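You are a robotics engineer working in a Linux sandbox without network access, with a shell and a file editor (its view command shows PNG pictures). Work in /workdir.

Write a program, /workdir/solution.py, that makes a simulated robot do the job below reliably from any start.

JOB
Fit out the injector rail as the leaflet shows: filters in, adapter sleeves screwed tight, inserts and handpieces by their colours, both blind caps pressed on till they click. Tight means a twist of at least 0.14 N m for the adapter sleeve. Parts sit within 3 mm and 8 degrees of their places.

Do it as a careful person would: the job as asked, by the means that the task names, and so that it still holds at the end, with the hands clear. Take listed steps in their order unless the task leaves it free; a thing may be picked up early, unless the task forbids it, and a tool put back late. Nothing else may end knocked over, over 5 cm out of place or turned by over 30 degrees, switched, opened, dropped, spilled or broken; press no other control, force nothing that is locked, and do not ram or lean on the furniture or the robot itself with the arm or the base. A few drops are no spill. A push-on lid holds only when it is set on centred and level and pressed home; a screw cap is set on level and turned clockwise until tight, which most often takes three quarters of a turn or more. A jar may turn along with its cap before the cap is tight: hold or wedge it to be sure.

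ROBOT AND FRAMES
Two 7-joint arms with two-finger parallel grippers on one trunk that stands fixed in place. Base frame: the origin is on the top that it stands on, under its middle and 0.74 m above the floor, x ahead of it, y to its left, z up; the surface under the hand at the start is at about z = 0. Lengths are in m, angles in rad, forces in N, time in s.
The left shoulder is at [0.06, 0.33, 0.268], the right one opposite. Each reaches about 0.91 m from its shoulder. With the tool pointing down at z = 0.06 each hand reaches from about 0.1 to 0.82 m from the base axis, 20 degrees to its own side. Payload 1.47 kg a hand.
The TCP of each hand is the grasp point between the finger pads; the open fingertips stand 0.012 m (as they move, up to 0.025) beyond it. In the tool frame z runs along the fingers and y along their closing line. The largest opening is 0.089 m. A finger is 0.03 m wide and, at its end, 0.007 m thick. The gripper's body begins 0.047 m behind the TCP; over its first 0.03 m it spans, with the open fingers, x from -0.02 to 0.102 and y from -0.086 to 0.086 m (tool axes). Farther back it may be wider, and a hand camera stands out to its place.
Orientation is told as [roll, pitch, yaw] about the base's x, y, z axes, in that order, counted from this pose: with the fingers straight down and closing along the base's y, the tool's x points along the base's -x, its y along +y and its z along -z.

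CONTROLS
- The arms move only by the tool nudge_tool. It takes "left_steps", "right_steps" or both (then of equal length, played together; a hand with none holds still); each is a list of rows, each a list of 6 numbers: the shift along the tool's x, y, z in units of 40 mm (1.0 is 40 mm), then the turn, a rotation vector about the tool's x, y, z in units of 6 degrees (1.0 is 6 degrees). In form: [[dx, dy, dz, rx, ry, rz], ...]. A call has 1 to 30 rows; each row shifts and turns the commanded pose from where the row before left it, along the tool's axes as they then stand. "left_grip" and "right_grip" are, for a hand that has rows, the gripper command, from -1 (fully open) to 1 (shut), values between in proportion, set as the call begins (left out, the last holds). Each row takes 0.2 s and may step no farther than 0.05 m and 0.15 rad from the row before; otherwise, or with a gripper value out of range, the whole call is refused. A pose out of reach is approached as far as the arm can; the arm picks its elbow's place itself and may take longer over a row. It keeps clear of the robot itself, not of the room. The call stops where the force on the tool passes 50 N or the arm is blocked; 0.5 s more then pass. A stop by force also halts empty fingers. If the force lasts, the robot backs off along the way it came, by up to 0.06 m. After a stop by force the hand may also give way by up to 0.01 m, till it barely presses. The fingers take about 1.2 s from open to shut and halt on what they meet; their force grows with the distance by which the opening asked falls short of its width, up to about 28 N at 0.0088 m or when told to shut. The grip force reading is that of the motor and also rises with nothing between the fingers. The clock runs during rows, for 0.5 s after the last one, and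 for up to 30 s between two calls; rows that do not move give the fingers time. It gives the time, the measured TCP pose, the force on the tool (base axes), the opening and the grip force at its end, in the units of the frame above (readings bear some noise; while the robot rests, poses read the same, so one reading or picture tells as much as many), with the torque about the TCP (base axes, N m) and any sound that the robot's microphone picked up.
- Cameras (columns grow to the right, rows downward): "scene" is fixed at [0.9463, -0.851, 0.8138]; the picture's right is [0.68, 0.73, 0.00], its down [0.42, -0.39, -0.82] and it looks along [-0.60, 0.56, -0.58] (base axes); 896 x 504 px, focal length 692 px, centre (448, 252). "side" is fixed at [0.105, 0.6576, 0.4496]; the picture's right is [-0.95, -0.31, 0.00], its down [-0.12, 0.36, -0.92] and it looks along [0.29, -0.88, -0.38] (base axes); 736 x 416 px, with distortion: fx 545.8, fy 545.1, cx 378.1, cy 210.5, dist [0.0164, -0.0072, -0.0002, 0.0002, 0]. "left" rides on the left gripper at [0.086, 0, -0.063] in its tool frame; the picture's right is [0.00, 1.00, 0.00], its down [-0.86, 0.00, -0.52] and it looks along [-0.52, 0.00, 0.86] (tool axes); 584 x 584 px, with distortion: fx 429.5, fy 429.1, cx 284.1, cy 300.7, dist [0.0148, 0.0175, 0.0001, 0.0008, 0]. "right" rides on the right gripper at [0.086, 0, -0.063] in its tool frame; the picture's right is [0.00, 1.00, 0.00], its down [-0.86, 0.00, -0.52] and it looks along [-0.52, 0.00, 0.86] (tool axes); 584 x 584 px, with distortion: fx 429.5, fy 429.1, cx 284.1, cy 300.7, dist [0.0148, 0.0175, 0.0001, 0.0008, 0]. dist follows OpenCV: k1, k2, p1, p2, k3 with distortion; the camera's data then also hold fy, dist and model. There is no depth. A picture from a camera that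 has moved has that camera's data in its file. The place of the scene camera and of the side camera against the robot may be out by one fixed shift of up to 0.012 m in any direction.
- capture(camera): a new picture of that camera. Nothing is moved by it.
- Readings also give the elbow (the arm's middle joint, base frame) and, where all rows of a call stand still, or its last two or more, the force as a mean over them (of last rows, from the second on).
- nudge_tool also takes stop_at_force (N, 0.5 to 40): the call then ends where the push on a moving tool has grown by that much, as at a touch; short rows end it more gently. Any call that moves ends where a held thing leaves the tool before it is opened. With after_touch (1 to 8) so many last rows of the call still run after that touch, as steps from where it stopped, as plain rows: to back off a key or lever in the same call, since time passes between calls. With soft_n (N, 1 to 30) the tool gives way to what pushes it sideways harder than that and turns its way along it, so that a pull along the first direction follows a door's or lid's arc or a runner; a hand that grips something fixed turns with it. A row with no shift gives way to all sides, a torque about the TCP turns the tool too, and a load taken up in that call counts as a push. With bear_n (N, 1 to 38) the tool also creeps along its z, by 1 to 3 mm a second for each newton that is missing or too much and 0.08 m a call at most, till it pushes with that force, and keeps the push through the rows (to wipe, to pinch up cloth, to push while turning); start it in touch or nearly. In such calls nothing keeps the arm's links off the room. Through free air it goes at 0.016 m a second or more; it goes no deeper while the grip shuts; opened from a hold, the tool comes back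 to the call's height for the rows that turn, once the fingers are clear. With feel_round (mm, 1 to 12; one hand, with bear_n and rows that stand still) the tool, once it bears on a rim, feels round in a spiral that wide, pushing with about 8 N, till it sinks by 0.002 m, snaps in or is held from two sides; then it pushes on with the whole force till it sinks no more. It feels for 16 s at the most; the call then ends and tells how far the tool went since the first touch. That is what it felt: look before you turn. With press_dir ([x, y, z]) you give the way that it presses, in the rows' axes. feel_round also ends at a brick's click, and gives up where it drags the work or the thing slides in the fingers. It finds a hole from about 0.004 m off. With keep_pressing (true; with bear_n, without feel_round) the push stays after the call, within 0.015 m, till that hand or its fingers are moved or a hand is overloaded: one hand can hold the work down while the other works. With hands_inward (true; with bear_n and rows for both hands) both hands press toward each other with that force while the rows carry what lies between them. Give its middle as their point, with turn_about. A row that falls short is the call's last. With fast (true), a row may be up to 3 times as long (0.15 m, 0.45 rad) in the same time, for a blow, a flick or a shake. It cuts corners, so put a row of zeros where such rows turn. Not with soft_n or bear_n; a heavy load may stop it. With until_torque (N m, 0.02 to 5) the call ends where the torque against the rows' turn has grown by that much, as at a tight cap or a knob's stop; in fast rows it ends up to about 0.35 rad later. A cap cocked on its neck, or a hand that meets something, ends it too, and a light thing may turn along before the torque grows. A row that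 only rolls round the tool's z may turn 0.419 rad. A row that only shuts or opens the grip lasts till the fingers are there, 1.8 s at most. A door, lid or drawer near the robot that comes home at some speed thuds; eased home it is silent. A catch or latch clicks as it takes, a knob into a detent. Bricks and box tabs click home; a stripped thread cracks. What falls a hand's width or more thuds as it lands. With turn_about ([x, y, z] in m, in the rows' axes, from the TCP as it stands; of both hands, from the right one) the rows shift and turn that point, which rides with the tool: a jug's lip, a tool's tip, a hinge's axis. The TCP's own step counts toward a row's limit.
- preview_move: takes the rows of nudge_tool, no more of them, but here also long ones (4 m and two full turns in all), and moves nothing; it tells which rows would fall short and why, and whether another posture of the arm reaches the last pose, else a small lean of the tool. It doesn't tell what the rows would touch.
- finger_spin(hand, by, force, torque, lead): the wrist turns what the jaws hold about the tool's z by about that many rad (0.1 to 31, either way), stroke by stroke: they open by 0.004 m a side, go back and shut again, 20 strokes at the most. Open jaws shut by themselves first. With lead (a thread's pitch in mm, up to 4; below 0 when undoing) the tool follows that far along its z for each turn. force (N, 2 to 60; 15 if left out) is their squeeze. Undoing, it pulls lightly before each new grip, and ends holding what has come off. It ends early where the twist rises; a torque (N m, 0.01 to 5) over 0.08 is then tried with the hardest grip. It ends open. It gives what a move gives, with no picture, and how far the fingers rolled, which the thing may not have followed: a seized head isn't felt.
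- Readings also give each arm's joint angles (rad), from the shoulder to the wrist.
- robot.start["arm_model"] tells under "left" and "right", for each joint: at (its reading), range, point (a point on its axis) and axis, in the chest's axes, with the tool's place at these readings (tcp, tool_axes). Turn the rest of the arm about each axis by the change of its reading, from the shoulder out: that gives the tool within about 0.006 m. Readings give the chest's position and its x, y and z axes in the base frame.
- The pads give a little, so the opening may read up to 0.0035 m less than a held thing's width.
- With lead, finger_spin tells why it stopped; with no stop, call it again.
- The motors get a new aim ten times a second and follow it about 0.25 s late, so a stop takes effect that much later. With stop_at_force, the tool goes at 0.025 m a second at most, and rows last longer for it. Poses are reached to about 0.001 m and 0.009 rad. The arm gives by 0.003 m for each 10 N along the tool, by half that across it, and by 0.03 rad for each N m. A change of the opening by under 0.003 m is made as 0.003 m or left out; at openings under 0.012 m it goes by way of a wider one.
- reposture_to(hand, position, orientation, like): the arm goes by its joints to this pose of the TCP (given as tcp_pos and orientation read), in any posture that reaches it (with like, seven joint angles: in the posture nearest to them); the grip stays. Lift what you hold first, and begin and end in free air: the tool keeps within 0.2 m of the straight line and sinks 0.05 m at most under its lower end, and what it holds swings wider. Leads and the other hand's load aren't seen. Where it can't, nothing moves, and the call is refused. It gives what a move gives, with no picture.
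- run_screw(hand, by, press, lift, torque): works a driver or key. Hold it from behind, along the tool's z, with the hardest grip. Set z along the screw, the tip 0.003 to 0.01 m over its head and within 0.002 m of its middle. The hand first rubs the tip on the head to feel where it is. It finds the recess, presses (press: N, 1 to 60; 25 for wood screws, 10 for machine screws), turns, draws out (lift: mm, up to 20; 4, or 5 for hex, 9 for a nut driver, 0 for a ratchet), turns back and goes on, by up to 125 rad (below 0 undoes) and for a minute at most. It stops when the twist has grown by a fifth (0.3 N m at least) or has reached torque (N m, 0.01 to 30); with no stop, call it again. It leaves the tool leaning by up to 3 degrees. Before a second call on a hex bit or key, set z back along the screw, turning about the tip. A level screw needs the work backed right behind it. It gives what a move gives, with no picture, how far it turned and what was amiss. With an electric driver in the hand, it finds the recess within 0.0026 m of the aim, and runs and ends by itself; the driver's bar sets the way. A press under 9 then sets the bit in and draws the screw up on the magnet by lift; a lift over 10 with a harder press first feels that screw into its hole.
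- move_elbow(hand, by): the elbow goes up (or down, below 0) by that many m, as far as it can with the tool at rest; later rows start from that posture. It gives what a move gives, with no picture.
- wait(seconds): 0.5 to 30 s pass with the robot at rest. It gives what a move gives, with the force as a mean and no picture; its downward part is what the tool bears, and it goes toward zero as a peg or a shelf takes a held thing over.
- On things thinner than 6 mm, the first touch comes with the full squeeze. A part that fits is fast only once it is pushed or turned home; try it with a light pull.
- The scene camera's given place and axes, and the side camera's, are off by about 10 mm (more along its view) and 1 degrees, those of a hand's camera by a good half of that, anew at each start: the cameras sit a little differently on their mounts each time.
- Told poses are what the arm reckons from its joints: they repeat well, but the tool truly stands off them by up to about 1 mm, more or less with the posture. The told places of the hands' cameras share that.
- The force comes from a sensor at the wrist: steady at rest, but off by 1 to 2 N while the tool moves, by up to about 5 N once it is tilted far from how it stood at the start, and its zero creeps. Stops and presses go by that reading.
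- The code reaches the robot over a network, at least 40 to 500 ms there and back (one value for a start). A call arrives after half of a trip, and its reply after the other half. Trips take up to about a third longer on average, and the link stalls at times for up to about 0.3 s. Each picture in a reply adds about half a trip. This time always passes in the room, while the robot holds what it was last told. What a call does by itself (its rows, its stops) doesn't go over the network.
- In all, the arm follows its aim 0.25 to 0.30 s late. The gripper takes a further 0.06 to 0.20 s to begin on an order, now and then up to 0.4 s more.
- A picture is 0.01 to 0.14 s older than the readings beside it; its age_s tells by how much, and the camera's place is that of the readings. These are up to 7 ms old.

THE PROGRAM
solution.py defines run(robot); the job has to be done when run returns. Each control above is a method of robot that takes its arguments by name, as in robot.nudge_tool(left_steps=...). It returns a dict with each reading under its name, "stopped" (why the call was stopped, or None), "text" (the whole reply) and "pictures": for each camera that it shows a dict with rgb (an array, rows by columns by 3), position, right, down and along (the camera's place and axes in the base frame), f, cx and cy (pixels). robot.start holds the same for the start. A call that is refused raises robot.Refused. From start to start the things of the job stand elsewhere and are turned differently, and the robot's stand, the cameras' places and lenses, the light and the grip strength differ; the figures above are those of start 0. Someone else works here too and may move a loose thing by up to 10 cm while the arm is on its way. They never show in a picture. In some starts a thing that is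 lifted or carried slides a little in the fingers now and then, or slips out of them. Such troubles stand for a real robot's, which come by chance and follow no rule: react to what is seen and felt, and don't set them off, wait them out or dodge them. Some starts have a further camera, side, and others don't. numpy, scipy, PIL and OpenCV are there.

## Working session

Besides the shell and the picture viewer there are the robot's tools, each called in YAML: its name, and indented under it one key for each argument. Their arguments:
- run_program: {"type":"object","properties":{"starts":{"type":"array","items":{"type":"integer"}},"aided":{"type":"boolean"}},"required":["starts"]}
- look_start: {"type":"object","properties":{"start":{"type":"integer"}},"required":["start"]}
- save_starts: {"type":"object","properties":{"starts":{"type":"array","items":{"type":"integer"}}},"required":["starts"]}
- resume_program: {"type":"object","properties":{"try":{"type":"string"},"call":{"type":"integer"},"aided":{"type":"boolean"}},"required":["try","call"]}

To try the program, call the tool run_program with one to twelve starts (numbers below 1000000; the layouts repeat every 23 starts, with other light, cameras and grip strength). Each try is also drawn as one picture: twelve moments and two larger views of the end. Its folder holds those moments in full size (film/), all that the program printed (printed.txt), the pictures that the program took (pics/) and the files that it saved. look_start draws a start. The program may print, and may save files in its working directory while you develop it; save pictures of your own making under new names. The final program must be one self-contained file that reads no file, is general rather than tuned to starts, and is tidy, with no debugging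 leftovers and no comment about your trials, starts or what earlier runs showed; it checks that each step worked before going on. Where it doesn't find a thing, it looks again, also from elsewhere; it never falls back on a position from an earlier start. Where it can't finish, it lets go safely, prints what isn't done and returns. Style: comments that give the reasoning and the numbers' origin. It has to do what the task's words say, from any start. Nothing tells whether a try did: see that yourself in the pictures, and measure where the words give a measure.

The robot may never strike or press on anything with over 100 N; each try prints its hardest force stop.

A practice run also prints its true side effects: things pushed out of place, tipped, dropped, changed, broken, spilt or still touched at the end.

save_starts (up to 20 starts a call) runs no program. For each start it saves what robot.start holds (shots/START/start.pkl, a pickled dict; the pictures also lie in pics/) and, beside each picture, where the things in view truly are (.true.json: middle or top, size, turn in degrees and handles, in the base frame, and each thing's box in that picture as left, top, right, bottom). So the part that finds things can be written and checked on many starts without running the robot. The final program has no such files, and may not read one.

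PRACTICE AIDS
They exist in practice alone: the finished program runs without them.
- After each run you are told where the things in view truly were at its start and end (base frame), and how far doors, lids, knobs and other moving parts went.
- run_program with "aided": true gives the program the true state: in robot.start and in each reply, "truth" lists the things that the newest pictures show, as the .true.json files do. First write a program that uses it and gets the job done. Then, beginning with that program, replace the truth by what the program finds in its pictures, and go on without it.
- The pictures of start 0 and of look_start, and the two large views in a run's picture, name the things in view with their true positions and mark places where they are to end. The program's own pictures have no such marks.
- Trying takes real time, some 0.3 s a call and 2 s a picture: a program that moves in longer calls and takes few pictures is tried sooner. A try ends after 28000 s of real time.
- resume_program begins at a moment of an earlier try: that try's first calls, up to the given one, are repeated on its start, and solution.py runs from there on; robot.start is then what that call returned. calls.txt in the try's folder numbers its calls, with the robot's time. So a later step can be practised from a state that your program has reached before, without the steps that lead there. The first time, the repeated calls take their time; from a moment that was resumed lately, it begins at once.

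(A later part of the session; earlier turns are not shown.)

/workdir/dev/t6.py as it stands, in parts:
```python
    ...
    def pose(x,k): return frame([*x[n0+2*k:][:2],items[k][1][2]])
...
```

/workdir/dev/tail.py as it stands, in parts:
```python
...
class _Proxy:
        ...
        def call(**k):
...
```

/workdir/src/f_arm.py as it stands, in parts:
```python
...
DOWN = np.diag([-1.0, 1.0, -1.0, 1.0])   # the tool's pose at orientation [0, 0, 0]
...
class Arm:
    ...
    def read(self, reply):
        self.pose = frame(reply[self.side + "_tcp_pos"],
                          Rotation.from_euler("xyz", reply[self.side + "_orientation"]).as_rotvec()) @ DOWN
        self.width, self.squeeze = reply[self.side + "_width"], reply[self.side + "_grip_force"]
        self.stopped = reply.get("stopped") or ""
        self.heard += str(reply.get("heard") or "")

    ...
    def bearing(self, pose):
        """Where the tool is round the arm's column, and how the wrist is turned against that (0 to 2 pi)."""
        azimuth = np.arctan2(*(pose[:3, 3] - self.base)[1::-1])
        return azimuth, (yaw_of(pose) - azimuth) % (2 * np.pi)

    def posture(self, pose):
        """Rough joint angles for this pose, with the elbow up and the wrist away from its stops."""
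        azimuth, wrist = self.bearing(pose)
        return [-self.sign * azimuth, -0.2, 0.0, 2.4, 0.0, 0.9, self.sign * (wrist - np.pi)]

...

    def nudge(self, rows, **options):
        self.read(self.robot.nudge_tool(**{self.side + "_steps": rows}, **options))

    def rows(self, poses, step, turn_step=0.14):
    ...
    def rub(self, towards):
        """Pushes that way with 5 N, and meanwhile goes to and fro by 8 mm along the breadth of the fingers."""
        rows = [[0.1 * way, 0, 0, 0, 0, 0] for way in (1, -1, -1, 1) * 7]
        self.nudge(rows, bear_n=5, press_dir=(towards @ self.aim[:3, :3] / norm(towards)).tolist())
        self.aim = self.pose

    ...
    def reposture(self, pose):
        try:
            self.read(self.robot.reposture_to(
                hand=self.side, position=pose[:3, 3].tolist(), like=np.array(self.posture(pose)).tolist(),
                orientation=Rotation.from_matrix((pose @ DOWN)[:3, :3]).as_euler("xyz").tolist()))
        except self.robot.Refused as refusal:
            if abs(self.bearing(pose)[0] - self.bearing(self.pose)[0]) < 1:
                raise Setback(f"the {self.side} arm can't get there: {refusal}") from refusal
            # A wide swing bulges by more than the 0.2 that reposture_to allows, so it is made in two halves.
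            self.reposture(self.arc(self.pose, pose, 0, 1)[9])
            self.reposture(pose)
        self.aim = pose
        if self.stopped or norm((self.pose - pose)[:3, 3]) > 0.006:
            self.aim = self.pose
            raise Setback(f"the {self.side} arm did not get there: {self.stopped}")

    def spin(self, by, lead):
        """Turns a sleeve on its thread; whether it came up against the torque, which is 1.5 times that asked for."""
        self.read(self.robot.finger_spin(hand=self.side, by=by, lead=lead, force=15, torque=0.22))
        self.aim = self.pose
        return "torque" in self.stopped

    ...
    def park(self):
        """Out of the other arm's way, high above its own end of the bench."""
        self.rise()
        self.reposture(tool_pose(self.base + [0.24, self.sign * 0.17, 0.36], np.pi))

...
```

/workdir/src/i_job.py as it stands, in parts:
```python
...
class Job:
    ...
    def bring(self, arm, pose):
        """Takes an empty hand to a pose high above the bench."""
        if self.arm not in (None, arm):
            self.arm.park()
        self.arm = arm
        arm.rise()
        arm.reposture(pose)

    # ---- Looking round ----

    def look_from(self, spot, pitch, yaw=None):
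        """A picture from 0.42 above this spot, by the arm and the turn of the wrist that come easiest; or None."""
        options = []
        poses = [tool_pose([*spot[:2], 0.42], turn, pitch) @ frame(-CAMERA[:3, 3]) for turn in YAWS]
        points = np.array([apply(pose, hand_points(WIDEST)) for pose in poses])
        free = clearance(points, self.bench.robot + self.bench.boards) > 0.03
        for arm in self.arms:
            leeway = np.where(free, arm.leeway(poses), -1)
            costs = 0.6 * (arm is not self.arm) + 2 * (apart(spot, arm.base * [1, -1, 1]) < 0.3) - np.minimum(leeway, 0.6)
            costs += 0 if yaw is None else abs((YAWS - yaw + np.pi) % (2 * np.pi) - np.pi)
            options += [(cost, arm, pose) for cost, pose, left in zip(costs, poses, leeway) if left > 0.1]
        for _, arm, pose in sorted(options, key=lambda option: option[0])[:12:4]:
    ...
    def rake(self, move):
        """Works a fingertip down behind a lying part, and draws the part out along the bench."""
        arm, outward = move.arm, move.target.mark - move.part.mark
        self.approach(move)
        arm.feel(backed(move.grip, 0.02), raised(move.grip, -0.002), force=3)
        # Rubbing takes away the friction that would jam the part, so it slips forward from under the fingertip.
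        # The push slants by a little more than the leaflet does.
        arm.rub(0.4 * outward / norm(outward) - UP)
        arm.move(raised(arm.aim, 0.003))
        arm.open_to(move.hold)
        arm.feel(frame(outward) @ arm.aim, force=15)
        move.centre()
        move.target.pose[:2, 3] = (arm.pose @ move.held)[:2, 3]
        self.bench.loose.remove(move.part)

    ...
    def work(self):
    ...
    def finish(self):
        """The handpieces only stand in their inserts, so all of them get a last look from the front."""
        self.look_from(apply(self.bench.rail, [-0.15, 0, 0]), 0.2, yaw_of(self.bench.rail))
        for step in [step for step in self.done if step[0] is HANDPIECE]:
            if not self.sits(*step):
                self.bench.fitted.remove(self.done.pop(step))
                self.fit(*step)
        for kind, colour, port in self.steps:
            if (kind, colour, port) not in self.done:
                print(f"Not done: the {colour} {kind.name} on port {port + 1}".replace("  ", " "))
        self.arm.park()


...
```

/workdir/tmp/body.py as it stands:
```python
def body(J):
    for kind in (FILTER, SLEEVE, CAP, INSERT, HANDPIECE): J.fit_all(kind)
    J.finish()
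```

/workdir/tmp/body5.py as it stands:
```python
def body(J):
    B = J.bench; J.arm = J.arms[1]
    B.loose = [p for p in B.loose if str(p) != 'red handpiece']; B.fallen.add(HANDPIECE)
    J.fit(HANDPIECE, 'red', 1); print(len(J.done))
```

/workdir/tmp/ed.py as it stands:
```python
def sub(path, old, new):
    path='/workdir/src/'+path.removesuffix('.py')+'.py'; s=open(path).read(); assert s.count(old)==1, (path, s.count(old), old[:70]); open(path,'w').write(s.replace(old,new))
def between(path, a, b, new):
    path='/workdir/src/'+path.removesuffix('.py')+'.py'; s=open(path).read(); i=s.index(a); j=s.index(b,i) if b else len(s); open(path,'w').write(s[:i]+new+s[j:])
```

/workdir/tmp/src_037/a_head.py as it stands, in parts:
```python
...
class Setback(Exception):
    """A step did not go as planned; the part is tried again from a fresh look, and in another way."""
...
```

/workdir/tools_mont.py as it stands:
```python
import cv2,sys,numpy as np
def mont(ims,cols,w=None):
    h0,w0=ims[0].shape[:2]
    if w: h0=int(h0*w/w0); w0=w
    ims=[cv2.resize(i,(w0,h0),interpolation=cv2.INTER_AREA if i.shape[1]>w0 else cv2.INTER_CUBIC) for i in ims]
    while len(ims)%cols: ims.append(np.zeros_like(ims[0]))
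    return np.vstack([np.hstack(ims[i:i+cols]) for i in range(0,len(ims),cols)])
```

```bash
cd /workdir; sed -n 250,284p runs/035_start130/out.txt | sed -E 's/ +/ /g; s/\[ /[/g; s/ \]/]/g; s/r\[[^]]*\]//g; s/(fit|work)\///g' | cut -c1-170; grep -l "DROP filter" runs/03*/out.txt
```

```text
180 458s r transfer/take/open_to {'right_grip': 0.42} [0.3933 0.1304 0.3299] w 0.0256 0.1 F [0.1 -0.1 0.] q7 -0.6 
181 464s r take/_go2/go {'stop_at_force': 10} [0.3929 0.1306 0.1945] w 0.0256 0.0 F [0.3 -0.1 -0.1] q7 -0.6 
182 469s r take/_go2/go {'stop_at_force': 10} [0.3931 0.1305 0.0824] w 0.0256 0.0 F [0.5 -0.1 0.] q7 -0.6 
183 look r pose-aim [0.3 0.6 -0.5] [3. 2. 2.]
 locate (view <filter [0.3927 0.1301 0.004] 0.50> 0.0140) -> <filter [0.3946 0.12 0.004] 0.59> 0.0s
184 473s r take/feel {'stop_at_force': 4.0} [0.3948 0.12 0.0449] w 0.0256 0.1 F [0. -0.1 -0.1] q7 -0.6 
185 475s r transfer/take/open_to {'right_grip': 1.0} [0.3947 0.1199 0.0448] w 0.012 27.8 F [0.1 -0.1 -0.1] q7 -0.6 
 take -> None 2.7s
186 476s r transfer/_go2/go [0.3946 0.1194 0.0571] w 0.012 28.0 F [0.2 0. -0.4] q7 -0.6 
187 482s r transfer/_go2/go [0.2653 -0.2291 0.141] w 0.012 28.0 F [0.1 0.2 -0.1] q7 -1.0 
188 look r pose-aim [0.5 0.7 -0.6] [3. 1. 2.]
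 see_held (view <filter [0.2651 -0.2288 0.0999] 0.00>) -> <filter [0.2651 -0.2288 0.0999] 0.00> 0.1s
189 484s r set_in/_go2/go [0.265 -0.2289 0.142] w 0.012 28.0 F [0.3 0.2 -0.3] q7 -1.0 
190 488s r set_in/feel {'stop_at_force': 4.0} [0.2657 -0.2288 0.0844] w 0.012 27.7 F [0.3 0.2 -0.4] q7 -1.0 stopped in row 17 (right hand): the force on the tool changed 
191 489s r set_in/_go2/go [0.2647 -0.2294 0.1424] w 0.012 28.2 F [0.3 0. -0.3] q7 -1.0 
192 look r pose-aim [-0.1 0.4 0.3] [-1. 1. 0.]
 see_held (view <filter [0.2648 -0.229 0.1013] 0.00>) -> <filter [0.2648 -0.229 0.1013] 0.00> 0.1s
193 491s r set_in/_go2/go [0.2649 -0.2294 0.1422] w 0.012 27.5 F [0.3 -0.1 -0.3] q7 -1.0 
194 496s r set_in/feel {'stop_at_force': 4.0} [0.2644 -0.2297 0.0831] w 0.012 27.6 F [0.2 0. -0.3] q7 -1.0 stopped in row 17 (right hand): the force on the tool changed b
195 513s r transfer/set_in/press {'bear_n': 8, 'feel_round': 4} [0.2647 -0.2317 0.0759] w 0.012 28.2 F [4.8 -1.7 8.8] q7 -1.0 
 set_in -> None 0.5s
 transfer -> None 3.2s
196 515s r _attempt2/attempt/fasten/press {'bear_n': 5} [0.2616 -0.2321 0.0757] w 0.012 28.5 F [1.5 -1.4 6.5] q7 -1.0 
197 517s r attempt/fasten/let_go/open_to {'right_grip': 0.42} [0.2612 -0.2322 0.0756] w 0.0256 0.1 F [0.2 0.2 -0.1] q7 -1.0 
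198 519s r attempt/fasten/let_go [0.2605 -0.2334 0.1108] w 0.0256 0.0 F [0.1 0.1 -0.1] q7 -1.0 
199 look r pose-aim [0.1 0.4 -0.3] [0. 2. 2.]
 locate (view <filter [0.2649 -0.2293 0.034] 0.00> 0.0040) -> None 0.0s
200 522s r bring/park/rise [0.2603 -0.2318 0.33] w 0.0256 0.1 F [0.2 0.1 -0.1] q7 -1.0 
201 524s r sits/look_from/bring/park/reposture [0.3 -0.5005 0.3597] w 0.0256 0.1 F [0.3 0.3 -0.3] q7 -0.6 
202 527s l sits/look_from/bring/reposture [0.1755 -0.2751 0.34] w 0.0888 0.1 F [-0.4 -0.1 -0.6] q7 -1.2 
203 look l pose-aim [-0.3 -0.7 -1.] [-3. 0. 6.]
 locate (view <filter [0.2648 -0.2294 0.034] 0.00> 0.0040) -> <filter [0.2631 -0.2288 0.034] 0.54> 0.0s
 sits ( filter 4) -> True 0.4s
 fit ( filter 4) -> None 67.9s
 search -> (<sleeve [0.3269 0.0735 0.] 0.58> <sleeve [0.2656 0.1614 0.] 0.48> <sleeve [0.1447 0.037 0.] 0.69> <sleeve [0.1658 0.1414 0.] 0.66>) 0.0s
runs/033_start118/out.txt
runs/033_start122/out.txt
runs/033_start128/out.txt
runs/034_start118/out.txt
runs/035_start129/out.txt
runs/035_start130/out.txt
```

```bash
cd /workdir/tmp && python3 - <<'E'
from ed import *
sub('i_job','''        # The push slants by a little more than the leaflet does.
        arm.rub(0.4 * outward''','''        # The push slants by 30 degrees, as the leaflet does.
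        arm.rub(0.58 * outward''')
sub('f_arm','''    def nudge(self, rows, **options):
        self.read(self.robot.nudge_tool(**{self.side + "_steps": rows}, **options))
''','''    def call(self, control, **arguments):
        try:
            self.read(control(**arguments))
        except self.robot.Refused as refusal:
            raise Setback(f"the {self.side} arm refused: {refusal}") from refusal

    def nudge(self, rows, **options):
        self.call(self.robot.nudge_tool, **{self.side + "_steps": rows}, **options)
''')
between('f_arm','''            self.read(self.robot.reposture_to(''','''            # A wide swing''','''            self.call(self.robot.reposture_to, hand=self.side, position=pose[:3, 3].tolist(),
                      orientation=Rotation.from_matrix((pose @ DOWN)[:3, :3]).as_euler("xyz").tolist(),
                      like=np.array(self.posture(pose)).tolist())
        except Setback:
            if abs(self.bearing(pose)[0] - self.bearing(self.pose)[0]) < 1:
                raise
''')
sub('f_arm','self.read(self.robot.finger_spin(hand=self.side, by=by, lead=lead, force=15, torque=0.22))','self.call(self.robot.finger_spin, hand=self.side, by=by, lead=lead, force=15, torque=0.22)')
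between('i_job','''        for kind, colour, port in self.steps:
            if (kind, colour, port) not in self.done:''',None,'''        self.arm.park()

    def report(self):
        if not self.steps:
            print("Not done: no part has been fitted")
        for kind, colour, port in self.steps:
            if (kind, colour, port) not in self.done:
                print(f"Not done: the {colour} {kind.name} on port {port + 1}".replace("  ", " "))


def run(robot):
    job = Job(robot)
    try:
        job.work()
    except Setback as setback:
        print(f"Stopped, with empty hands: {setback}")
    job.report()
''')
E
cd .. && awk 'length>130' src/*.py; cat build.sh; cat dev/logger.py 2>/dev/null | head -80; ls dev | tr '\n' ' '
```

```text
#!/bin/bash
cd /workdir; cat src/[a-y]_*.py > solution.py; [ "$1" = final ] || cat dev/tail.py >> solution.py; python3 -c "import ast;ast.parse(open('solution.py').read())"; wc -l solution.py
ba1.py brief.sh cam0.py cut.sh drop.sh dropper.py dropper2.py e1.py e2.py e3.py e4.py e5.py e6.py e7.py fing1.py grips.py lib0.py lib1.py ov.py pics.py rdrop.sh resume.py rub.py show.py t1.py t10.py t11.py t12.py t13.py t14.py t15.py t16.py t17.py t18.py t19.py t2.py t20.py t21.py t22.py t23.py t24.py t25.py t26.py t27.py t28.py t29.py t3.py t30.py t31.py t32.py t33.py t4.py t40.py t41.py t42.py t43.py t44.py t45.py t46.py t47.py t48.py t49.py t5.py t50.py t51.py t52.py t53.py t54.py t55.py t56.py t57.py t58.py t59.py t6.py t60.py t61.py t62.py t63.py t64.py t65.py t66.py t67.py t68.py t69.py t7.py t70.py t71.py t72.py t73.py t74.py t75.py t76.py t77.py t78.py t79.py t8.py t80.py t81.py t82.py t83.py t84.py t85.py t86.py t87.py t88.py t9.py tail.py touch.py v1.py v2.py v3.py 
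```

```bash
cd /workdir && python3 dev/resume.py 037_start132 14 tmp/body5.py
```

```text
call 446
```

resume_program:
  try: "037_start132"
  call: 468

```text
start 132: the program ran to its end; ended at 1421 s after 82 calls; force stops 0; side effects: none; picture: runs/043_start132/film.png
truly, at the start (base frame, m): ceramic filter middle [0.395, 0.201, 0.016], turned -90.0 degrees; red insert middle [0.193, -0.327, 0.013], turned -60.0 degrees; red-banded handpiece middle [0.382, -0.389, 0.063], turned -180.0 degrees; ceramic filter middle [0.395, 0.157, 0.016], turned -90.0 degrees; blue insert middle [0.193, -0.405, 0.013], turned -94.0 degrees; blue-banded handpiece middle [0.382, -0.493, 0.066], turned -180.0 degrees; ceramic filter middle [0.394, 0.114, 0.016], turned -92.0 degrees; green insert middle [0.301, -0.434, 0.013], turned -115.0 degrees; green-banded handpiece middle [0.385, -0.337, 0.066], turned -180.0 degrees; ceramic filter middle [0.395, 0.069, 0.016], turned -100.0 degrees; yellow insert middle [0.13, -0.474, 0.013], turned -96.0 degrees; yellow-banded handpiece middle [0.382, -0.441, 0.06], turned -180.0 degrees; adapter sleeve middle [0.147, 0.075, 0.022], turned -56.0 degrees; adapter sleeve middle [0.167, 0.149, 0.022], turned -60.0 degrees; adapter sleeve middle [0.244, 0.117, 0.022], turned -65.0 degrees; adapter sleeve middle [0.314, 0.2, 0.022], turned -64.0 degrees
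truly, at the end (base frame, m): red insert middle [0.265, -0.05, 0.076], turned -58.0 degrees; red-banded handpiece middle [0.261, -0.05, 0.122], turned -177.0 degrees; blue insert middle [0.265, -0.11, 0.076], turned -115.0 degrees; blue-banded handpiece middle [0.382, -0.493, 0.066], turned -180.0 degrees; green insert middle [0.264, -0.17, 0.076], turned -154.0 degrees; green-banded handpiece middle [0.385, -0.337, 0.066], turned -180.0 degrees; yellow insert middle [0.265, -0.23, 0.076], turned -97.0 degrees; yellow-banded handpiece middle [0.382, -0.441, 0.06], turned -180.0 degrees; adapter sleeve middle [0.265, -0.17, 0.056], turned -56.0 degrees; adapter sleeve middle [0.265, -0.23, 0.056], turned -53.0 degrees; adapter sleeve middle [0.265, -0.11, 0.056], turned -85.0 degrees; adapter sleeve middle [0.265, -0.05, 0.056], turned -58.0 degrees; blind cap middle [0.265, -0.29, 0.044], turned -63.0 degrees; blind cap middle [0.265, 0.01, 0.044], turned -97.0 degrees; injector rail leaflet middle [0.589, -0.15, 0.133], turned -89.0 degrees
red handpiece: it does not lie as it seemed to from afar
15
```

```bash
cd /workdir && ./build.sh final && cp -r src tmp/src_044 && cp solution.py tmp/final_044.py && python3 -m pyflakes solution.py 2>&1 | head; grep -n "open(\|pickle\|truth" solution.py; md5sum solution.py
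```

```text
2028 solution.py
python3.13: No module named pyflakes
63ede592dfa594b48311b9961103398a  solution.py
```

run_program:
  starts: [135,136,138,139,140,229]

```text
start 135: the program ran to its end; ended at 1207 s after 498 calls; force stops 0; side effects: none; picture: runs/044_start135/film.png
truly, at the start (base frame, m): ceramic filter middle [0.395, 0.201, 0.016], turned -90.0 degrees; red insert middle [0.311, -0.383, 0.013], turned -72.0 degrees; red-banded handpiece middle [0.382, -0.389, 0.063], turned -180.0 degrees; ceramic filter middle [0.396, 0.157, 0.016], turned -78.0 degrees; blue insert middle [0.202, -0.329, 0.013], turned -83.0 degrees; blue-banded handpiece middle [0.382, -0.493, 0.066], turned -180.0 degrees; ceramic filter middle [0.395, 0.113, 0.016], turned -90.0 degrees; green insert middle [0.223, -0.4, 0.013], turned -106.0 degrees; green-banded handpiece middle [0.385, -0.337, 0.066], turned -180.0 degrees; ceramic filter middle [0.395, 0.069, 0.016], turned -90.0 degrees; yellow insert middle [0.166, -0.453, 0.013], turned -74.0 degrees; yellow-banded handpiece middle [0.382, -0.441, 0.06], turned -180.0 degrees; adapter sleeve middle [0.154, 0.114, 0.022], turned -115.0 degrees; adapter sleeve middle [0.269, 0.166, 0.022], turned -108.0 degrees; adapter sleeve middle [0.199, 0.037, 0.022], turned -117.0 degrees; adapter sleeve middle [0.336, 0.168, 0.022], turned -108.0 degrees
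truly, at the end (base frame, m): ceramic filter middle [0.266, -0.23, 0.046], turned -90.0 degrees; red insert middle [0.265, -0.05, 0.076], turned -114.0 degrees; red-banded handpiece middle [0.261, -0.05, 0.122], turned -179.0 degrees; ceramic filter middle [0.265, -0.17, 0.046], turned -78.0 degrees; blue insert middle [0.265, -0.11, 0.076], turned -45.0 degrees; blue-banded handpiece middle [0.262, -0.111, 0.125], turned -180.0 degrees; ceramic filter middle [0.265, -0.049, 0.046], turned -90.0 degrees; green insert middle [0.265, -0.17, 0.076], turned -106.0 degrees; green-banded handpiece middle [0.266, -0.17, 0.125], turned -180.0 degrees; ceramic filter middle [0.266, -0.11, 0.046], turned -90.0 degrees; yellow insert middle [0.265, -0.23, 0.076], turned 25.0 degrees; yellow-banded handpiece middle [0.262, -0.23, 0.119], turned 180.0 degrees; adapter sleeve middle [0.265, -0.23, 0.056], turned -74.0 degrees; adapter sleeve middle [0.265, -0.17, 0.056], turned -128.0 degrees; adapter sleeve middle [0.265, -0.11, 0.056], turned -115.0 degrees; adapter sleeve middle [0.265, -0.05, 0.056], turned -107.0 degrees

start 136: the program ran to its end; ended at 1525 s after 586 calls; force stops 0; side effects: none; picture: runs/044_start136/film.png
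truly, at the start (base frame, m): ceramic filter middle [0.395, 0.201, 0.016], turned -90.0 degrees; red insert middle [0.369, -0.264, 0.013], turned -75.0 degrees; red-banded handpiece middle [0.382, -0.389, 0.063], turned -180.0 degrees; ceramic filter middle [0.395, 0.157, 0.016], turned -90.0 degrees; blue insert middle [0.309, -0.355, 0.013], turned -57.0 degrees; blue-banded handpiece middle [0.382, -0.493, 0.066], turned -180.0 degrees; ceramic filter middle [0.395, 0.113, 0.016], turned -90.0 degrees; green insert middle [0.303, -0.428, 0.013], turned -94.0 degrees; green-banded handpiece middle [0.385, -0.337, 0.066], turned -180.0 degrees; ceramic filter middle [0.395, 0.069, 0.016], turned -90.0 degrees; yellow insert middle [0.184, -0.34, 0.013], turned -79.0 degrees; yellow-banded handpiece middle [0.382, -0.441, 0.06], turned -180.0 degrees; adapter sleeve middle [0.37, 0.013, 0.022], turned -56.0 degrees; adapter sleeve middle [0.247, 0.146, 0.022], turned -101.0 degrees; adapter sleeve middle [0.24, 0.078, 0.022], turned -80.0 degrees; adapter sleeve middle [0.312, 0.219, 0.022], turned -73.0 degrees
truly, at the end (base frame, m): ceramic filter middle [0.265, -0.23, 0.046], turned -57.0 degrees; red insert middle [0.265, -0.05, 0.076], turned -75.0 degrees; red-banded handpiece middle [0.262, -0.05, 0.122], turned -180.0 degrees; ceramic filter middle [0.265, -0.171, 0.046], turned -90.0 degrees; blue insert middle [0.266, -0.11, 0.076], turned -35.0 degrees; blue-banded handpiece middle [0.263, -0.11, 0.125], turned -179.0 degrees; ceramic filter middle [0.265, -0.11, 0.046], turned -98.0 degrees; green insert middle [0.265, -0.17, 0.076], turned -30.0 degrees; green-banded handpiece middle [0.516, -0.319, 0.009], turned -132.0 degrees; yellow insert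 middle [0.265, -0.23, 0.076], turned -72.0 degrees; yellow-banded handpiece middle [0.261, -0.23, 0.119], turned -179.0 degrees; adapter sleeve middle [0.265, -0.11, 0.056], turned -57.0 degrees; adapter sleeve middle [0.265, -0.17, 0.056], turned -114.0 degrees; adapter sleeve middle [0.265, -0.05, 0.056], turned -78.0 degrees; adapter sleeve middle [0.265, -0.23, 0.056], turned -106.0 degrees; blind cap middle [0.265, 0.01, 0.044], turned -89.0 degrees
blue insert: the fingers did not close on it
red handpiece: it does not lie as it seemed to from afar
green handpiece: it slipped out of the fingers
Not done: the green handpiece on port 4

start 138: the program ran to its end; ended at 1494 s after 526 calls; force stops 0; side effects: none; picture: runs/044_start138/film.png
truly, at the start (base frame, m): ceramic filter middle [0.395, 0.201, 0.016], turned -90.0 degrees; red insert middle [0.183, -0.343, 0.013], turned -77.0 degrees; red-banded handpiece middle [0.382, -0.389, 0.063], turned -180.0 degrees; ceramic filter middle [0.395, 0.157, 0.016], turned -90.0 degrees; blue insert middle [0.192, -0.426, 0.013], turned -68.0 degrees; blue-banded handpiece middle [0.382, -0.493, 0.066], turned -180.0 degrees; ceramic filter middle [0.395, 0.113, 0.016], turned -90.0 degrees; green insert middle [0.194, -0.481, 0.013], turned -95.0 degrees; green-banded handpiece middle [0.385, -0.337, 0.066], turned -180.0 degrees; ceramic filter middle [0.395, 0.069, 0.016], turned -90.0 degrees; yellow insert middle [0.273, -0.473, 0.013], turned -80.0 degrees; yellow-banded handpiece middle [0.382, -0.441, 0.06], turned -180.0 degrees; adapter sleeve middle [0.259, 0.065, 0.022], turned -127.0 degrees; adapter sleeve middle [0.197, 0.113, 0.022], turned -116.0 degrees;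 adapter sleeve middle [0.184, 0.025, 0.022], turned -63.0 degrees; adapter sleeve middle [0.338, 0.094, 0.022], turned -74.0 degrees
truly, at the end (base frame, m): red insert middle [0.265, -0.049, 0.076], turned -85.0 degrees; red-banded handpiece middle [0.262, -0.049, 0.122], turned 180.0 degrees; blue insert middle [0.265, -0.11, 0.076], turned -69.0 degrees; blue-banded handpiece middle [0.262, -0.109, 0.125], turned 180.0 degrees; green insert middle [0.265, -0.17, 0.076], turned -55.0 degrees; green-banded handpiece middle [0.264, -0.17, 0.125], turned 180.0 degrees; yellow insert middle [0.265, -0.23, 0.076], turned -37.0 degrees; yellow-banded handpiece middle [0.262, -0.23, 0.119], turned 180.0 degrees; adapter sleeve middle [0.265, -0.23, 0.056], turned -127.0 degrees; adapter sleeve middle [0.265, -0.17, 0.056], turned -70.0 degrees; adapter sleeve middle [0.265, -0.11, 0.056], turned -62.0 degrees; adapter sleeve middle [0.265, -0.05, 0.056], turned -73.0 degrees; blind cap middle [0.265, -0.29, 0.044], turned -66.0 degrees; blind cap middle [0.265, 0.01, 0.044], turned -117.0 degrees; molar tooth middle [0.287, 0.496, 0.031], turned -90.0 degrees; incisor tooth middle [0.287, 0.552, 0.034], turned -90.0 degrees
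cap: it is not where it was
green insert: the right arm did not get through: stopped in row 1 (right hand): the held thing left the tool; the commanded pose is now the measured one

start 139: the program ran to its end; ended at 1284 s after 544 calls; force stops 0; side effects: none; picture: runs/044_start139/film.png
truly, at the start (base frame, m): ceramic filter middle [0.395, 0.201, 0.016], turned -90.0 degrees; red insert middle [0.298, -0.383, 0.013], turned -117.0 degrees; red-banded handpiece middle [0.382, -0.389, 0.063], turned -180.0 degrees; ceramic filter middle [0.395, 0.157, 0.016], turned -90.0 degrees; blue insert middle [0.184, -0.349, 0.013], turned -123.0 degrees; blue-banded handpiece middle [0.382, -0.493, 0.066], turned 180.0 degrees; ceramic filter middle [0.395, 0.113, 0.016], turned -90.0 degrees; green insert middle [0.305, -0.491, 0.013], turned -115.0 degrees; green-banded handpiece middle [0.385, -0.337, 0.066], turned -180.0 degrees; ceramic filter middle [0.395, 0.069, 0.016], turned -90.0 degrees; yellow insert middle [0.154, -0.418, 0.013], turned -67.0 degrees; yellow-banded handpiece middle [0.382, -0.441, 0.06], turned -180.0 degrees; adapter sleeve middle [0.236, 0.109, 0.022], turned -53.0 degrees; adapter sleeve middle [0.145, 0.153, 0.022], turned -105.0 degrees; adapter sleeve middle [0.327, 0.036, 0.022], turned -75.0 degrees; adapter sleeve middle [0.316, 0.189, 0.022], turned -117.0 degrees
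truly, at the end (base frame, m): ceramic filter middle [0.265, -0.23, 0.046], turned -91.0 degrees; red insert middle [0.265, -0.05, 0.076], turned -157.0 degrees; red-banded handpiece middle [0.262, -0.051, 0.122], turned 180.0 degrees; ceramic filter middle [0.266, -0.17, 0.046], turned -90.0 degrees; blue insert middle [0.265, -0.11, 0.076], turned -161.0 degrees; blue-banded handpiece middle [0.262, -0.11, 0.125], turned -180.0 degrees; ceramic filter middle [0.266, -0.05, 0.046], turned -90.0 degrees; green insert middle [0.265, -0.17, 0.076], turned -123.0 degrees; green-banded handpiece middle [0.265, -0.17, 0.125], turned 180.0 degrees; ceramic filter middle [0.266, -0.11, 0.046], turned -90.0 degrees; yellow insert middle [0.265, -0.23, 0.076], turned 44.0 degrees; yellow-banded handpiece middle [0.261, -0.23, 0.119], turned 179.0 degrees; adapter sleeve middle [0.265, -0.17, 0.056], turned -53.0 degrees; adapter sleeve middle [0.265, -0.23, 0.056], turned -103.0 degrees; adapter sleeve middle [0.265, -0.05, 0.056], turned -72.0 degrees; adapter sleeve middle [0.265, -0.11, 0.056], turned -136.0 degrees
sleeve: the right arm can't reach all of the way
sleeve: the right arm can't reach all of the way
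red handpiece: it does not lie as it seemed to from afar

start 140: the program ran to its end; ended at 1313 s after 523 calls; force stops 0; side effects: none; picture: runs/044_start140/film.png
truly, at the start (base frame, m): ceramic filter middle [0.395, 0.201, 0.016], turned -90.0 degrees; red insert middle [0.315, -0.399, 0.013], turned -108.0 degrees; red-banded handpiece middle [0.382, -0.389, 0.063], turned -180.0 degrees; ceramic filter middle [0.395, 0.157, 0.016], turned -90.0 degrees; blue insert middle [0.259, -0.394, 0.013], turned -107.0 degrees; blue-banded handpiece middle [0.382, -0.493, 0.066], turned 180.0 degrees; ceramic filter middle [0.395, 0.113, 0.016], turned -90.0 degrees; green insert middle [0.299, -0.507, 0.013], turned -99.0 degrees; green-banded handpiece middle [0.385, -0.337, 0.066], turned -180.0 degrees; ceramic filter middle [0.395, 0.069, 0.016], turned -90.0 degrees; yellow insert middle [0.169, -0.427, 0.013], turned -54.0 degrees; yellow-banded handpiece middle [0.382, -0.441, 0.06], turned -180.0 degrees; adapter sleeve middle [0.172, 0.012, 0.022], turned -57.0 degrees; adapter sleeve middle [0.243, 0.102, 0.022], turned -92.0 degrees; adapter sleeve middle [0.338, 0.008, 0.022], turned -80.0 degrees; adapter sleeve middle [0.316, 0.098, 0.022], turned -89.0 degrees
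truly, at the end (base frame, m): ceramic filter middle [0.266, -0.23, 0.046], turned -90.0 degrees; red insert middle [0.265, -0.05, 0.076], turned -112.0 degrees; red-banded handpiece middle [0.261, -0.05, 0.122], turned 180.0 degrees; ceramic filter middle [0.265, -0.17, 0.046], turned -90.0 degrees; blue insert middle [0.265, -0.11, 0.076], turned -110.0 degrees; blue-banded handpiece middle [0.262, -0.11, 0.125], turned 180.0 degrees; ceramic filter middle [0.265, -0.11, 0.046], turned -90.0 degrees; green insert middle [0.265, -0.17, 0.076], turned -120.0 degrees; green-banded handpiece middle [0.265, -0.17, 0.125], turned 180.0 degrees; ceramic filter middle [0.265, -0.05, 0.046], turned -90.0 degrees; yellow insert middle [0.265, -0.229, 0.076], turned -35.0 degrees; yellow-banded handpiece middle [0.262, -0.229, 0.119], turned 180.0 degrees; adapter sleeve middle [0.265, -0.11, 0.056], turned -50.0 degrees; adapter sleeve middle [0.265, -0.23, 0.056], turned -110.0 degrees; adapter sleeve middle [0.265, -0.17, 0.056], turned -74.0 degrees; adapter sleeve middle [0.265, -0.05, 0.056], turned -82.0 degrees
yellow insert: the right arm did not get through: stopped in row 1 (right hand): the held thing left the tool; the commanded pose is now the measured one
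red handpiece: it does not lie as it seemed to from afar

start 229: the program ran to its end; ended at 1648 s after 674 calls; force stops 0; side effects: none; picture: runs/044_start229/film.png
truly, at the start (base frame, m): ceramic filter middle [0.563, 0.287, 0.016], turned -135.0 degrees; red insert middle [0.126, -0.045, 0.013], turned -153.0 degrees; red-banded handpiece middle [0.136, -0.121, 0.063], turned 135.0 degrees; ceramic filter middle [0.532, 0.256, 0.016], turned -135.0 degrees; blue insert middle [0.039, 0.08, 0.013], turned -145.0 degrees; blue-banded handpiece middle [0.063, -0.194, 0.066], turned 135.0 degrees; ceramic filter middle [0.501, 0.225, 0.016], turned -135.0 degrees; green insert middle [0.062, -0.117, 0.013], turned -143.0 degrees; green-banded handpiece middle [0.175, -0.086, 0.066], turned 135.0 degrees; ceramic filter middle [0.47, 0.194, 0.016], turned -135.0 degrees; yellow insert middle [-0.088, 0.01, 0.013], turned -142.0 degrees; yellow-banded handpiece middle [0.1, -0.158, 0.06], turned 135.0 degrees; adapter sleeve middle [0.349, 0.39, 0.022], turned -119.0 degrees; adapter sleeve middle [0.421, 0.403, 0.022], turned -108.0 degrees; adapter sleeve middle [0.301, 0.321, 0.022], turned -150.0 degrees; adapter sleeve middle [0.406, 0.304, 0.022], turned -134.0 degrees
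truly, at the end (base frame, m): ceramic filter middle [0.209, 0.116, 0.046], turned -135.0 degrees; red insert middle [0.293, 0.201, 0.076], turned -164.0 degrees; red-banded handpiece middle [0.292, 0.204, 0.122], turned 135.0 degrees; ceramic filter middle [0.166, 0.074, 0.046], turned -135.0 degrees; blue insert middle [0.251, 0.159, 0.076], turned -179.0 degrees; blue-banded handpiece middle [0.249, 0.162, 0.125], turned 135.0 degrees; ceramic filter middle [0.251, 0.159, 0.046], turned -135.0 degrees; green insert middle [0.209, 0.116, 0.076], turned -103.0 degrees; green-banded handpiece middle [0.209, 0.117, 0.125], turned 135.0 degrees; ceramic filter middle [0.294, 0.202, 0.046], turned -135.0 degrees; yellow insert middle [0.167, 0.074, 0.076], turned -81.0 degrees; yellow-banded handpiece middle [0.165, 0.076, 0.119], turned 135.0 degrees; adapter sleeve middle [0.209, 0.117, 0.056], turned -119.0 degrees; adapter sleeve middle [0.251, 0.159, 0.056], turned -108.0 degrees; adapter sleeve middle [0.166, 0.074, 0.056], turned -150.0 degrees; adapter sleeve middle [0.293, 0.201, 0.056], turned -134.0 degrees
red insert: the left arm did not get through: stopped in row 1 (left hand): the held thing left the tool; the commanded pose is now the measured one
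red insert: it slipped out of the fingers
blue insert: it is not where it was
blue insert: it does not lie as it seemed to from afar
blue insert: the right arm can't reach all of the way
blue insert: the right arm can't reach all of the way
red handpiece: the left arm can't reach all of the way
blue handpiece: the right arm refused: it found no way there; nothing moved
blue handpiece: the right arm can't reach all of the way
blue handpiece: the left arm refused: it found no way there; nothing moved
yellow handpiece: the left arm refused: it found no way there; nothing moved
yellow handpiece: the left arm refused: it found no way there; nothing moved
```

```bash
cd /workdir; md5sum solution.py; ls runs/044_start136; ls runs/044_start136/pics/*.png | tail -40 | xargs -n1 basename | tr '\n' ' '; sed -n 490,560p runs/044_start136/calls.txt | tr '\n' ';'; cat dev/t79.py | head -40
```

```text
63ede592dfa594b48311b9961103398a  solution.py
calls.txt
film
film.png
pics
printed.txt
solution.py
530_right.png 537_right.png 542_left.png 546_right.png 548_right.png 550_right.png 553_right.png 555_right.png 557_right.png 559_right.png 561_right.png 563_right.png 565_right.png 568_left.png 571_right.png 575_left.png 577_left.png 580_right.png 582_right.png 587_right.png 592_right.png 598_right.png 602_right.png 604_right.png 607_right.png 609_right.png 612_left.png 615_right.png 617_right.png 619_right.png 622_left.png 625_right.png 627_right.png 629_right.png 631_right.png 634_right.png 636_right.png 637_right.png 638_right.png 639_right.png 490 1259.1 s reposture_to;491 1261.6 s nudge_tool;492 1261.8 s capture;493 1265.6 s reposture_to;494 1268.6 s reposture_to;495 1270.3 s nudge_tool;496 1270.5 s capture;497 1276.8 s reposture_to;498 1277.1 s capture;499 1280.8 s reposture_to;500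 1281.0 s capture;501 1289.9 s reposture_to;502 1290.1 s capture;503 1298.3 s reposture_to;504 1298.5 s capture;505 1306.5 s reposture_to;506 1306.7 s capture;507 1315.7 s reposture_to;508 1316.0 s capture;509 1319.6 s reposture_to;510 1319.9 s capture;511 1326.5 s reposture_to;512 1326.7 s capture;513 1331.2 s reposture_to;514 1331.4 s capture;515 1337.4 s reposture_to;516 1341.2 s reposture_to;517 1341.4 s capture;518 1346.9 s reposture_to;519 1350.2 s reposture_to;520 1350.5 s capture;521 1354.8 s reposture_to;522 1357.8 s reposture_to;523 1358.1 s capture;524 1365.0 s reposture_to;525 1365.2 s capture;526 1370.9 s reposture_to;527 1373.7 s reposture_to;528 1374.0 s capture;529 1379.0 s reposture_to;530 1379.2 s capture;531 1380.8 s preview_move;532 1383.4 s nudge_tool;533 1388.0 s nudge_tool;534 1390.9 s nudge_tool;535 1391.1 s capture;536 1397.3 s nudge_tool;537 1398.9 s nudge_tool;538 1400.0 s nudge_tool;539 1405.8 s nudge_tool;540 1406.0 s capture;541 1407.3 s nudge_tool;542 1412.4 s nudge_tool;543 1414.3 s nudge_tool;544 1416.1 s nudge_tool;545 1417.9 s nudge_tool;546 1418.1 s capture;547 1419.7 s nudge_tool;548 1423.6 s reposture_to;549 1425.3 s nudge_tool;550 1425.6 s capture;551 1429.0 s reposture_to;552 1429.2 s capture;553 1434.1 s reposture_to;554 1434.3 s capture;555 1442.5 s reposture_to;556 1442.7 s capture;557 1448.3 s reposture_to;558 1451.3 s reposture_to;559 1451.5 s capture;560 1456.5 s reposture_to;from v3 import *
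ims=[]
def around(run,lo,hi,pt,who,k=1,size=0.14):
    V,G=runviews(run,lambda l:lo<l['n']<hi and who in l['who'])
    V=[v for v in V if v.frames(np.array([pt]))[0]]
    V.sort(key=lambda v:apart(v.pos,np.array(pt)))
    for v in V[:k]:
        u=v.project(np.array(pt)); sc=330/(size/norm(v.pos-pt)*430)
        im=cv2.getRectSubPix(show(v,[u],sc),(330,330),tuple(map(float,u*sc))); cv2.putText(im,f'{run[-3:]} {v.n}',(2,12),0,0.4,(0,255,255),1); ims.append(im)
def out(w=4):
    while len(ims)%w: ims.append(ims[0]*0)
    cv2.imwrite('/workdir/tmp/m0.png',np.vstack([np.hstack(ims[i:i+w]) for i in range(0,len(ims),w)]))
if __name__=='__main__':
    around('033_start118',4016,4040,[0.27,-0.45,0.01],'look_closely')
    around('033_start118',3948,3977,[0.385,-0.37,0.03],'look_closely',size=0.18)
    around('033_start118',440,526,[0.235,-0.304,0.01],'look_from',2)
    around('033_start118',1900,2000,[0.314,-0.37,0.015],'look_from')
    around('033_start122',63,110,[0.36,0.05,0.01],'look_from',2,size=0.3)
    around('033_start122',3356,3368,[0.437,-0.22,0.01],'look_closely',size=0.18)
    out()
```

View /workdir/runs/044_start136/film.png

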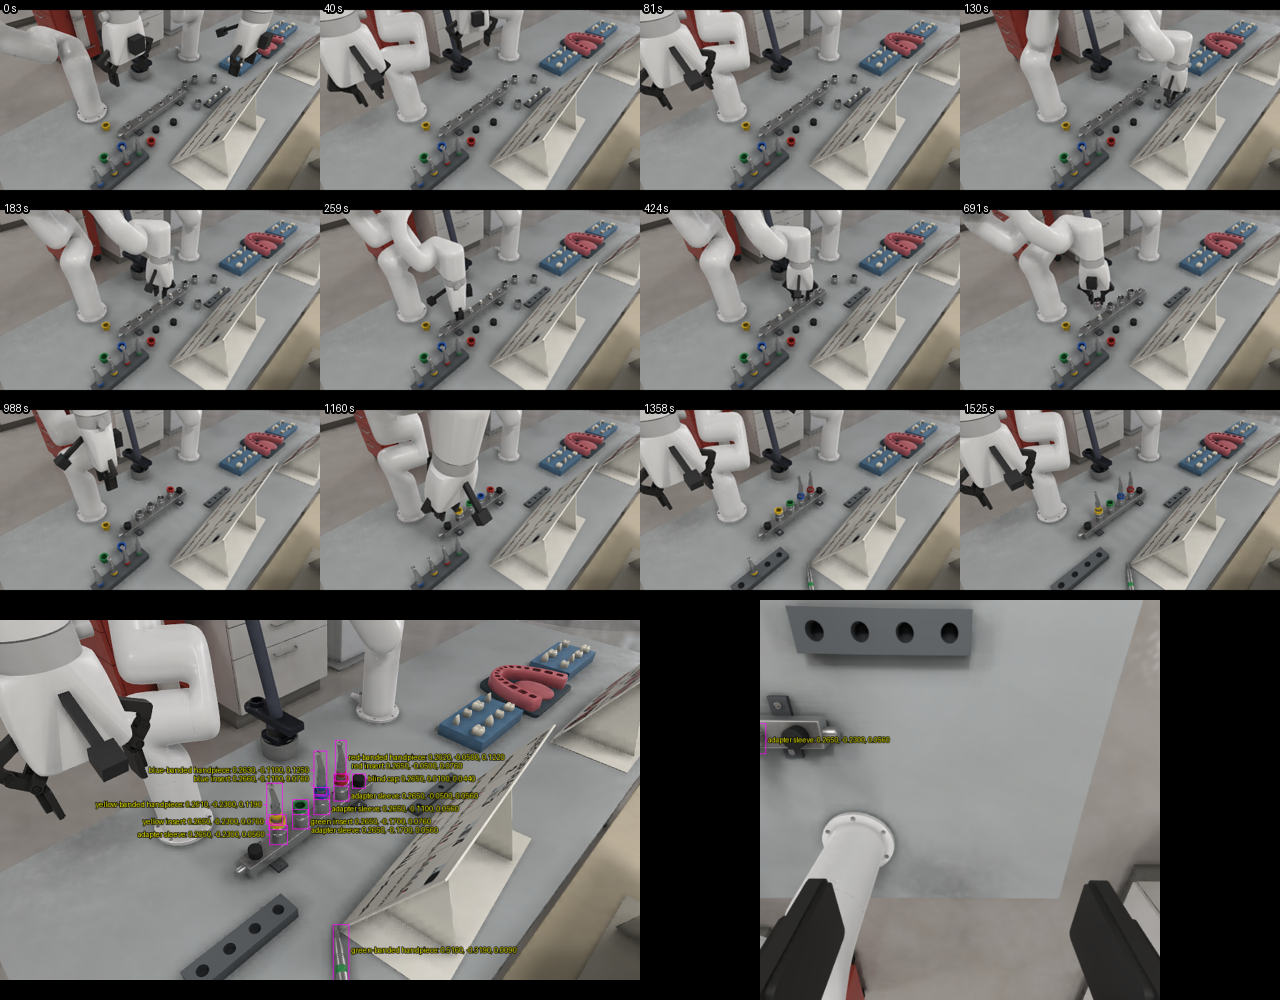

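```bash
cd /workdir && sed -n 1,200p dev/tail.py | grep -n "def \|_G\[" | head -40; tail -22 dev/tail.py; grep -n "def runviews" -A16 dev/*.py | cut -c1-220 | head -24; grep -n "def bench_of" -A12 dev/t28.py | cut -c1-220; grep -n "def show" -A10 dev/v3.py dev/t28.py dev/t17.py| cut -c1-200; cat runs/044_start136/pics/546_right.json | tr -d ' \n'
```

```text
8:def log(*a): print(*a, file=_out, flush=True)
10:    def __init__(s, r): s._r = r; s.n = 0; s.start = r.start; s.Refused = r.Refused; s.clock = 0
11:    def __getattr__(s, name):
13:        def call(**k):
30:def _look2(self):
36:def _ypr(p): return f'y{np.degrees(yaw_of(p)):.0f}p{np.degrees(np.arcsin(p[2, 0])):.0f}r{np.degrees(np.arcsin(p[2, 1])):.0f}'
37:def _fmt(x):
48:def _wrap(owner, name, args=True):
51:    def wrapped(*a, **k):
66:def _snap(J):
69:def _restore(J, S):
74:def _fit2(self, *a):
78:def _note2(self, view, *sort):
83:def _init2(self, robot):
87:def run(robot):
    B.ports = {a: S['ports'][a.side] for a in J.arms}
_fit = Job.fit
def _fit2(self, *a):
    _SNAPS.setdefault(len(self.bench.fitted), dict(_snap(self), call=self.arms[0].robot.n)); _fit(self, *a)
Job.fit = _fit2
_note = Bench.note
def _note2(self, view, *sort):
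    old = list(self.loose); t = _time.process_time(); _note(self, view, *sort)
    log('     note +', _fmt([p for p in self.loose if p not in old]), '-', _fmt([p for p in old if p not in self.loose]), f'{_time.process_time() - t:.1f}s')
Bench.note = _note2
_init = Job.__init__
def _init2(self, robot):
    global _job
    _init(self, robot); _job = self
Job.__init__ = _init2
def run(robot):
    global _out
    _out = open('out.txt', 'w')
    try: _run(_Proxy(robot))
    except Exception: log(_tb.format_exc()); print(_tb.format_exc()[-600:])
    log('loose', _fmt(_job.bench.loose))
    _pickle.dump(dict(views=_LOG, snaps=_SNAPS, rail=_job.bench.rail, mounts={a.side: a.mount for a in _job.arms}), open('log.pkl', 'wb'))
dev/v3.py:32:def runviews(run,pred=lambda l:True,final=False):
dev/v3.py-33-    G=load(f'/workdir/runs/{run}/log.pkl'); out=[]
dev/v3.py-34-    for l,f in zip(G['views'],picfiles(run)):
dev/v3.py-35-        if pred(l):
dev/v3.py-36-            v=View(pic(f),l['hand'],l['w'],G['mounts'][l['side']] if final else l['mount']); v.l=l; v.n=l['n']; out.append(v)
dev/v3.py-37-    return out,G
3:def bench_of(run,n=None):
4-    G=load(f'/workdir/runs/{run}/log.pkl'); s=int(run.split('start')[1])
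5-    class R: start=load(f'/workdir/shots/{s%23}/start.pkl')
6-    J=Job(R); B=J.bench; S=G['snaps'][max(G['snaps']) if n is None else n]; B.rail=G['rail']
7-    K = {k.name: k for k in (FILTER, SLEEVE, CAP, INSERT, HANDPIECE)}; P = lambda ps: [Part(K[k], c, p, s) for k, c, p, s in ps]
8-    B.loose, B.fitted, B.holders, B.boards, B.clearings = P(S['loose']), P(S['fitted']), S['holders'], S['boards'], (S['clearings'] if isinstance(S['clearings'],set) else set())
9-    B.ports = {a: S['ports'][a.side] for a in J.arms}
10-    for a in J.arms: a.mount=G['mounts'][a.side]
11-    return J,B
12-if __name__=='__main__':
13-    J,B=bench_of('015_start103')
14-    V,G=runviews('015_start103',lambda l:l['n'] in (140,152))
15-    for v in V:
dev/v3.py:7:def show(s,pts=(),scale=1,col=(0,0,255),im=None):
dev/v3.py-8-    if im is None: im=cv2.resize(np.clip(s.rgb[...,::-1]*150,0,255).astype(np.uint8),None,fx=scale,fy=scale,interpolation=cv2.INTER_CUBIC)
dev/v3.py-9-    for p in pts:
dev/v3.py-10-        if np.all(np.abs(p)<2000): cv2.circle(im,(int((p[0]+.5)*scale*16-8),int((p[1]+.5)*scale*16-8)),12,col,-1,cv2.LINE_AA,4)
dev/v3.py-11-    return im
dev/v3.py-12-def crop(v,part,txt='',n=200):
dev/v3.py-13-    p,t=part_outline(part.kind,apply(inv(part.pose),v.pos)); u=v.project(apply(part.pose,p)); sc=n/max(np.ptp(u,axis=0).max()*1.8,40)
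dev/v3.py-14-    im=cv2.getRectSubPix(show(v,u,sc),(n,n),tuple(map(float,(u.min(0)+u.max(0))/2*sc))); cv2.putText(im,txt,(2,12),0,0.4,(0,255,255),1); return im
dev/v3.py-15-def views_of(L,side,names=None,mount=CAMERA):
dev/v3.py-16-    L=[l for l in L if l['side']==side]; rot=lambda p:Rotation.from_matrix(np.c_[p['right'],p['down'],p['along']]).as_matrix()@CAMERA[:3,:3].T
dev/v3.py-17-    off=np.median([rot(l['pic']).T@(l['pic']['position']-l['p']) for l in L],0); out=[]
{"position":[0.1138,-0.09,0.4204],"right":[-0.0001,1.0,-0.0],"down":[0.9417,0.0001,0.3364],"along":[0.3364,-0.0,-0.9417],"f":429.5,"cx":284.1,"cy":300.7,"fy":429.1,"dist":[0.0148,0.0175,0.0001,0.0008,0],"model":"radial","age_s":0.042}
```

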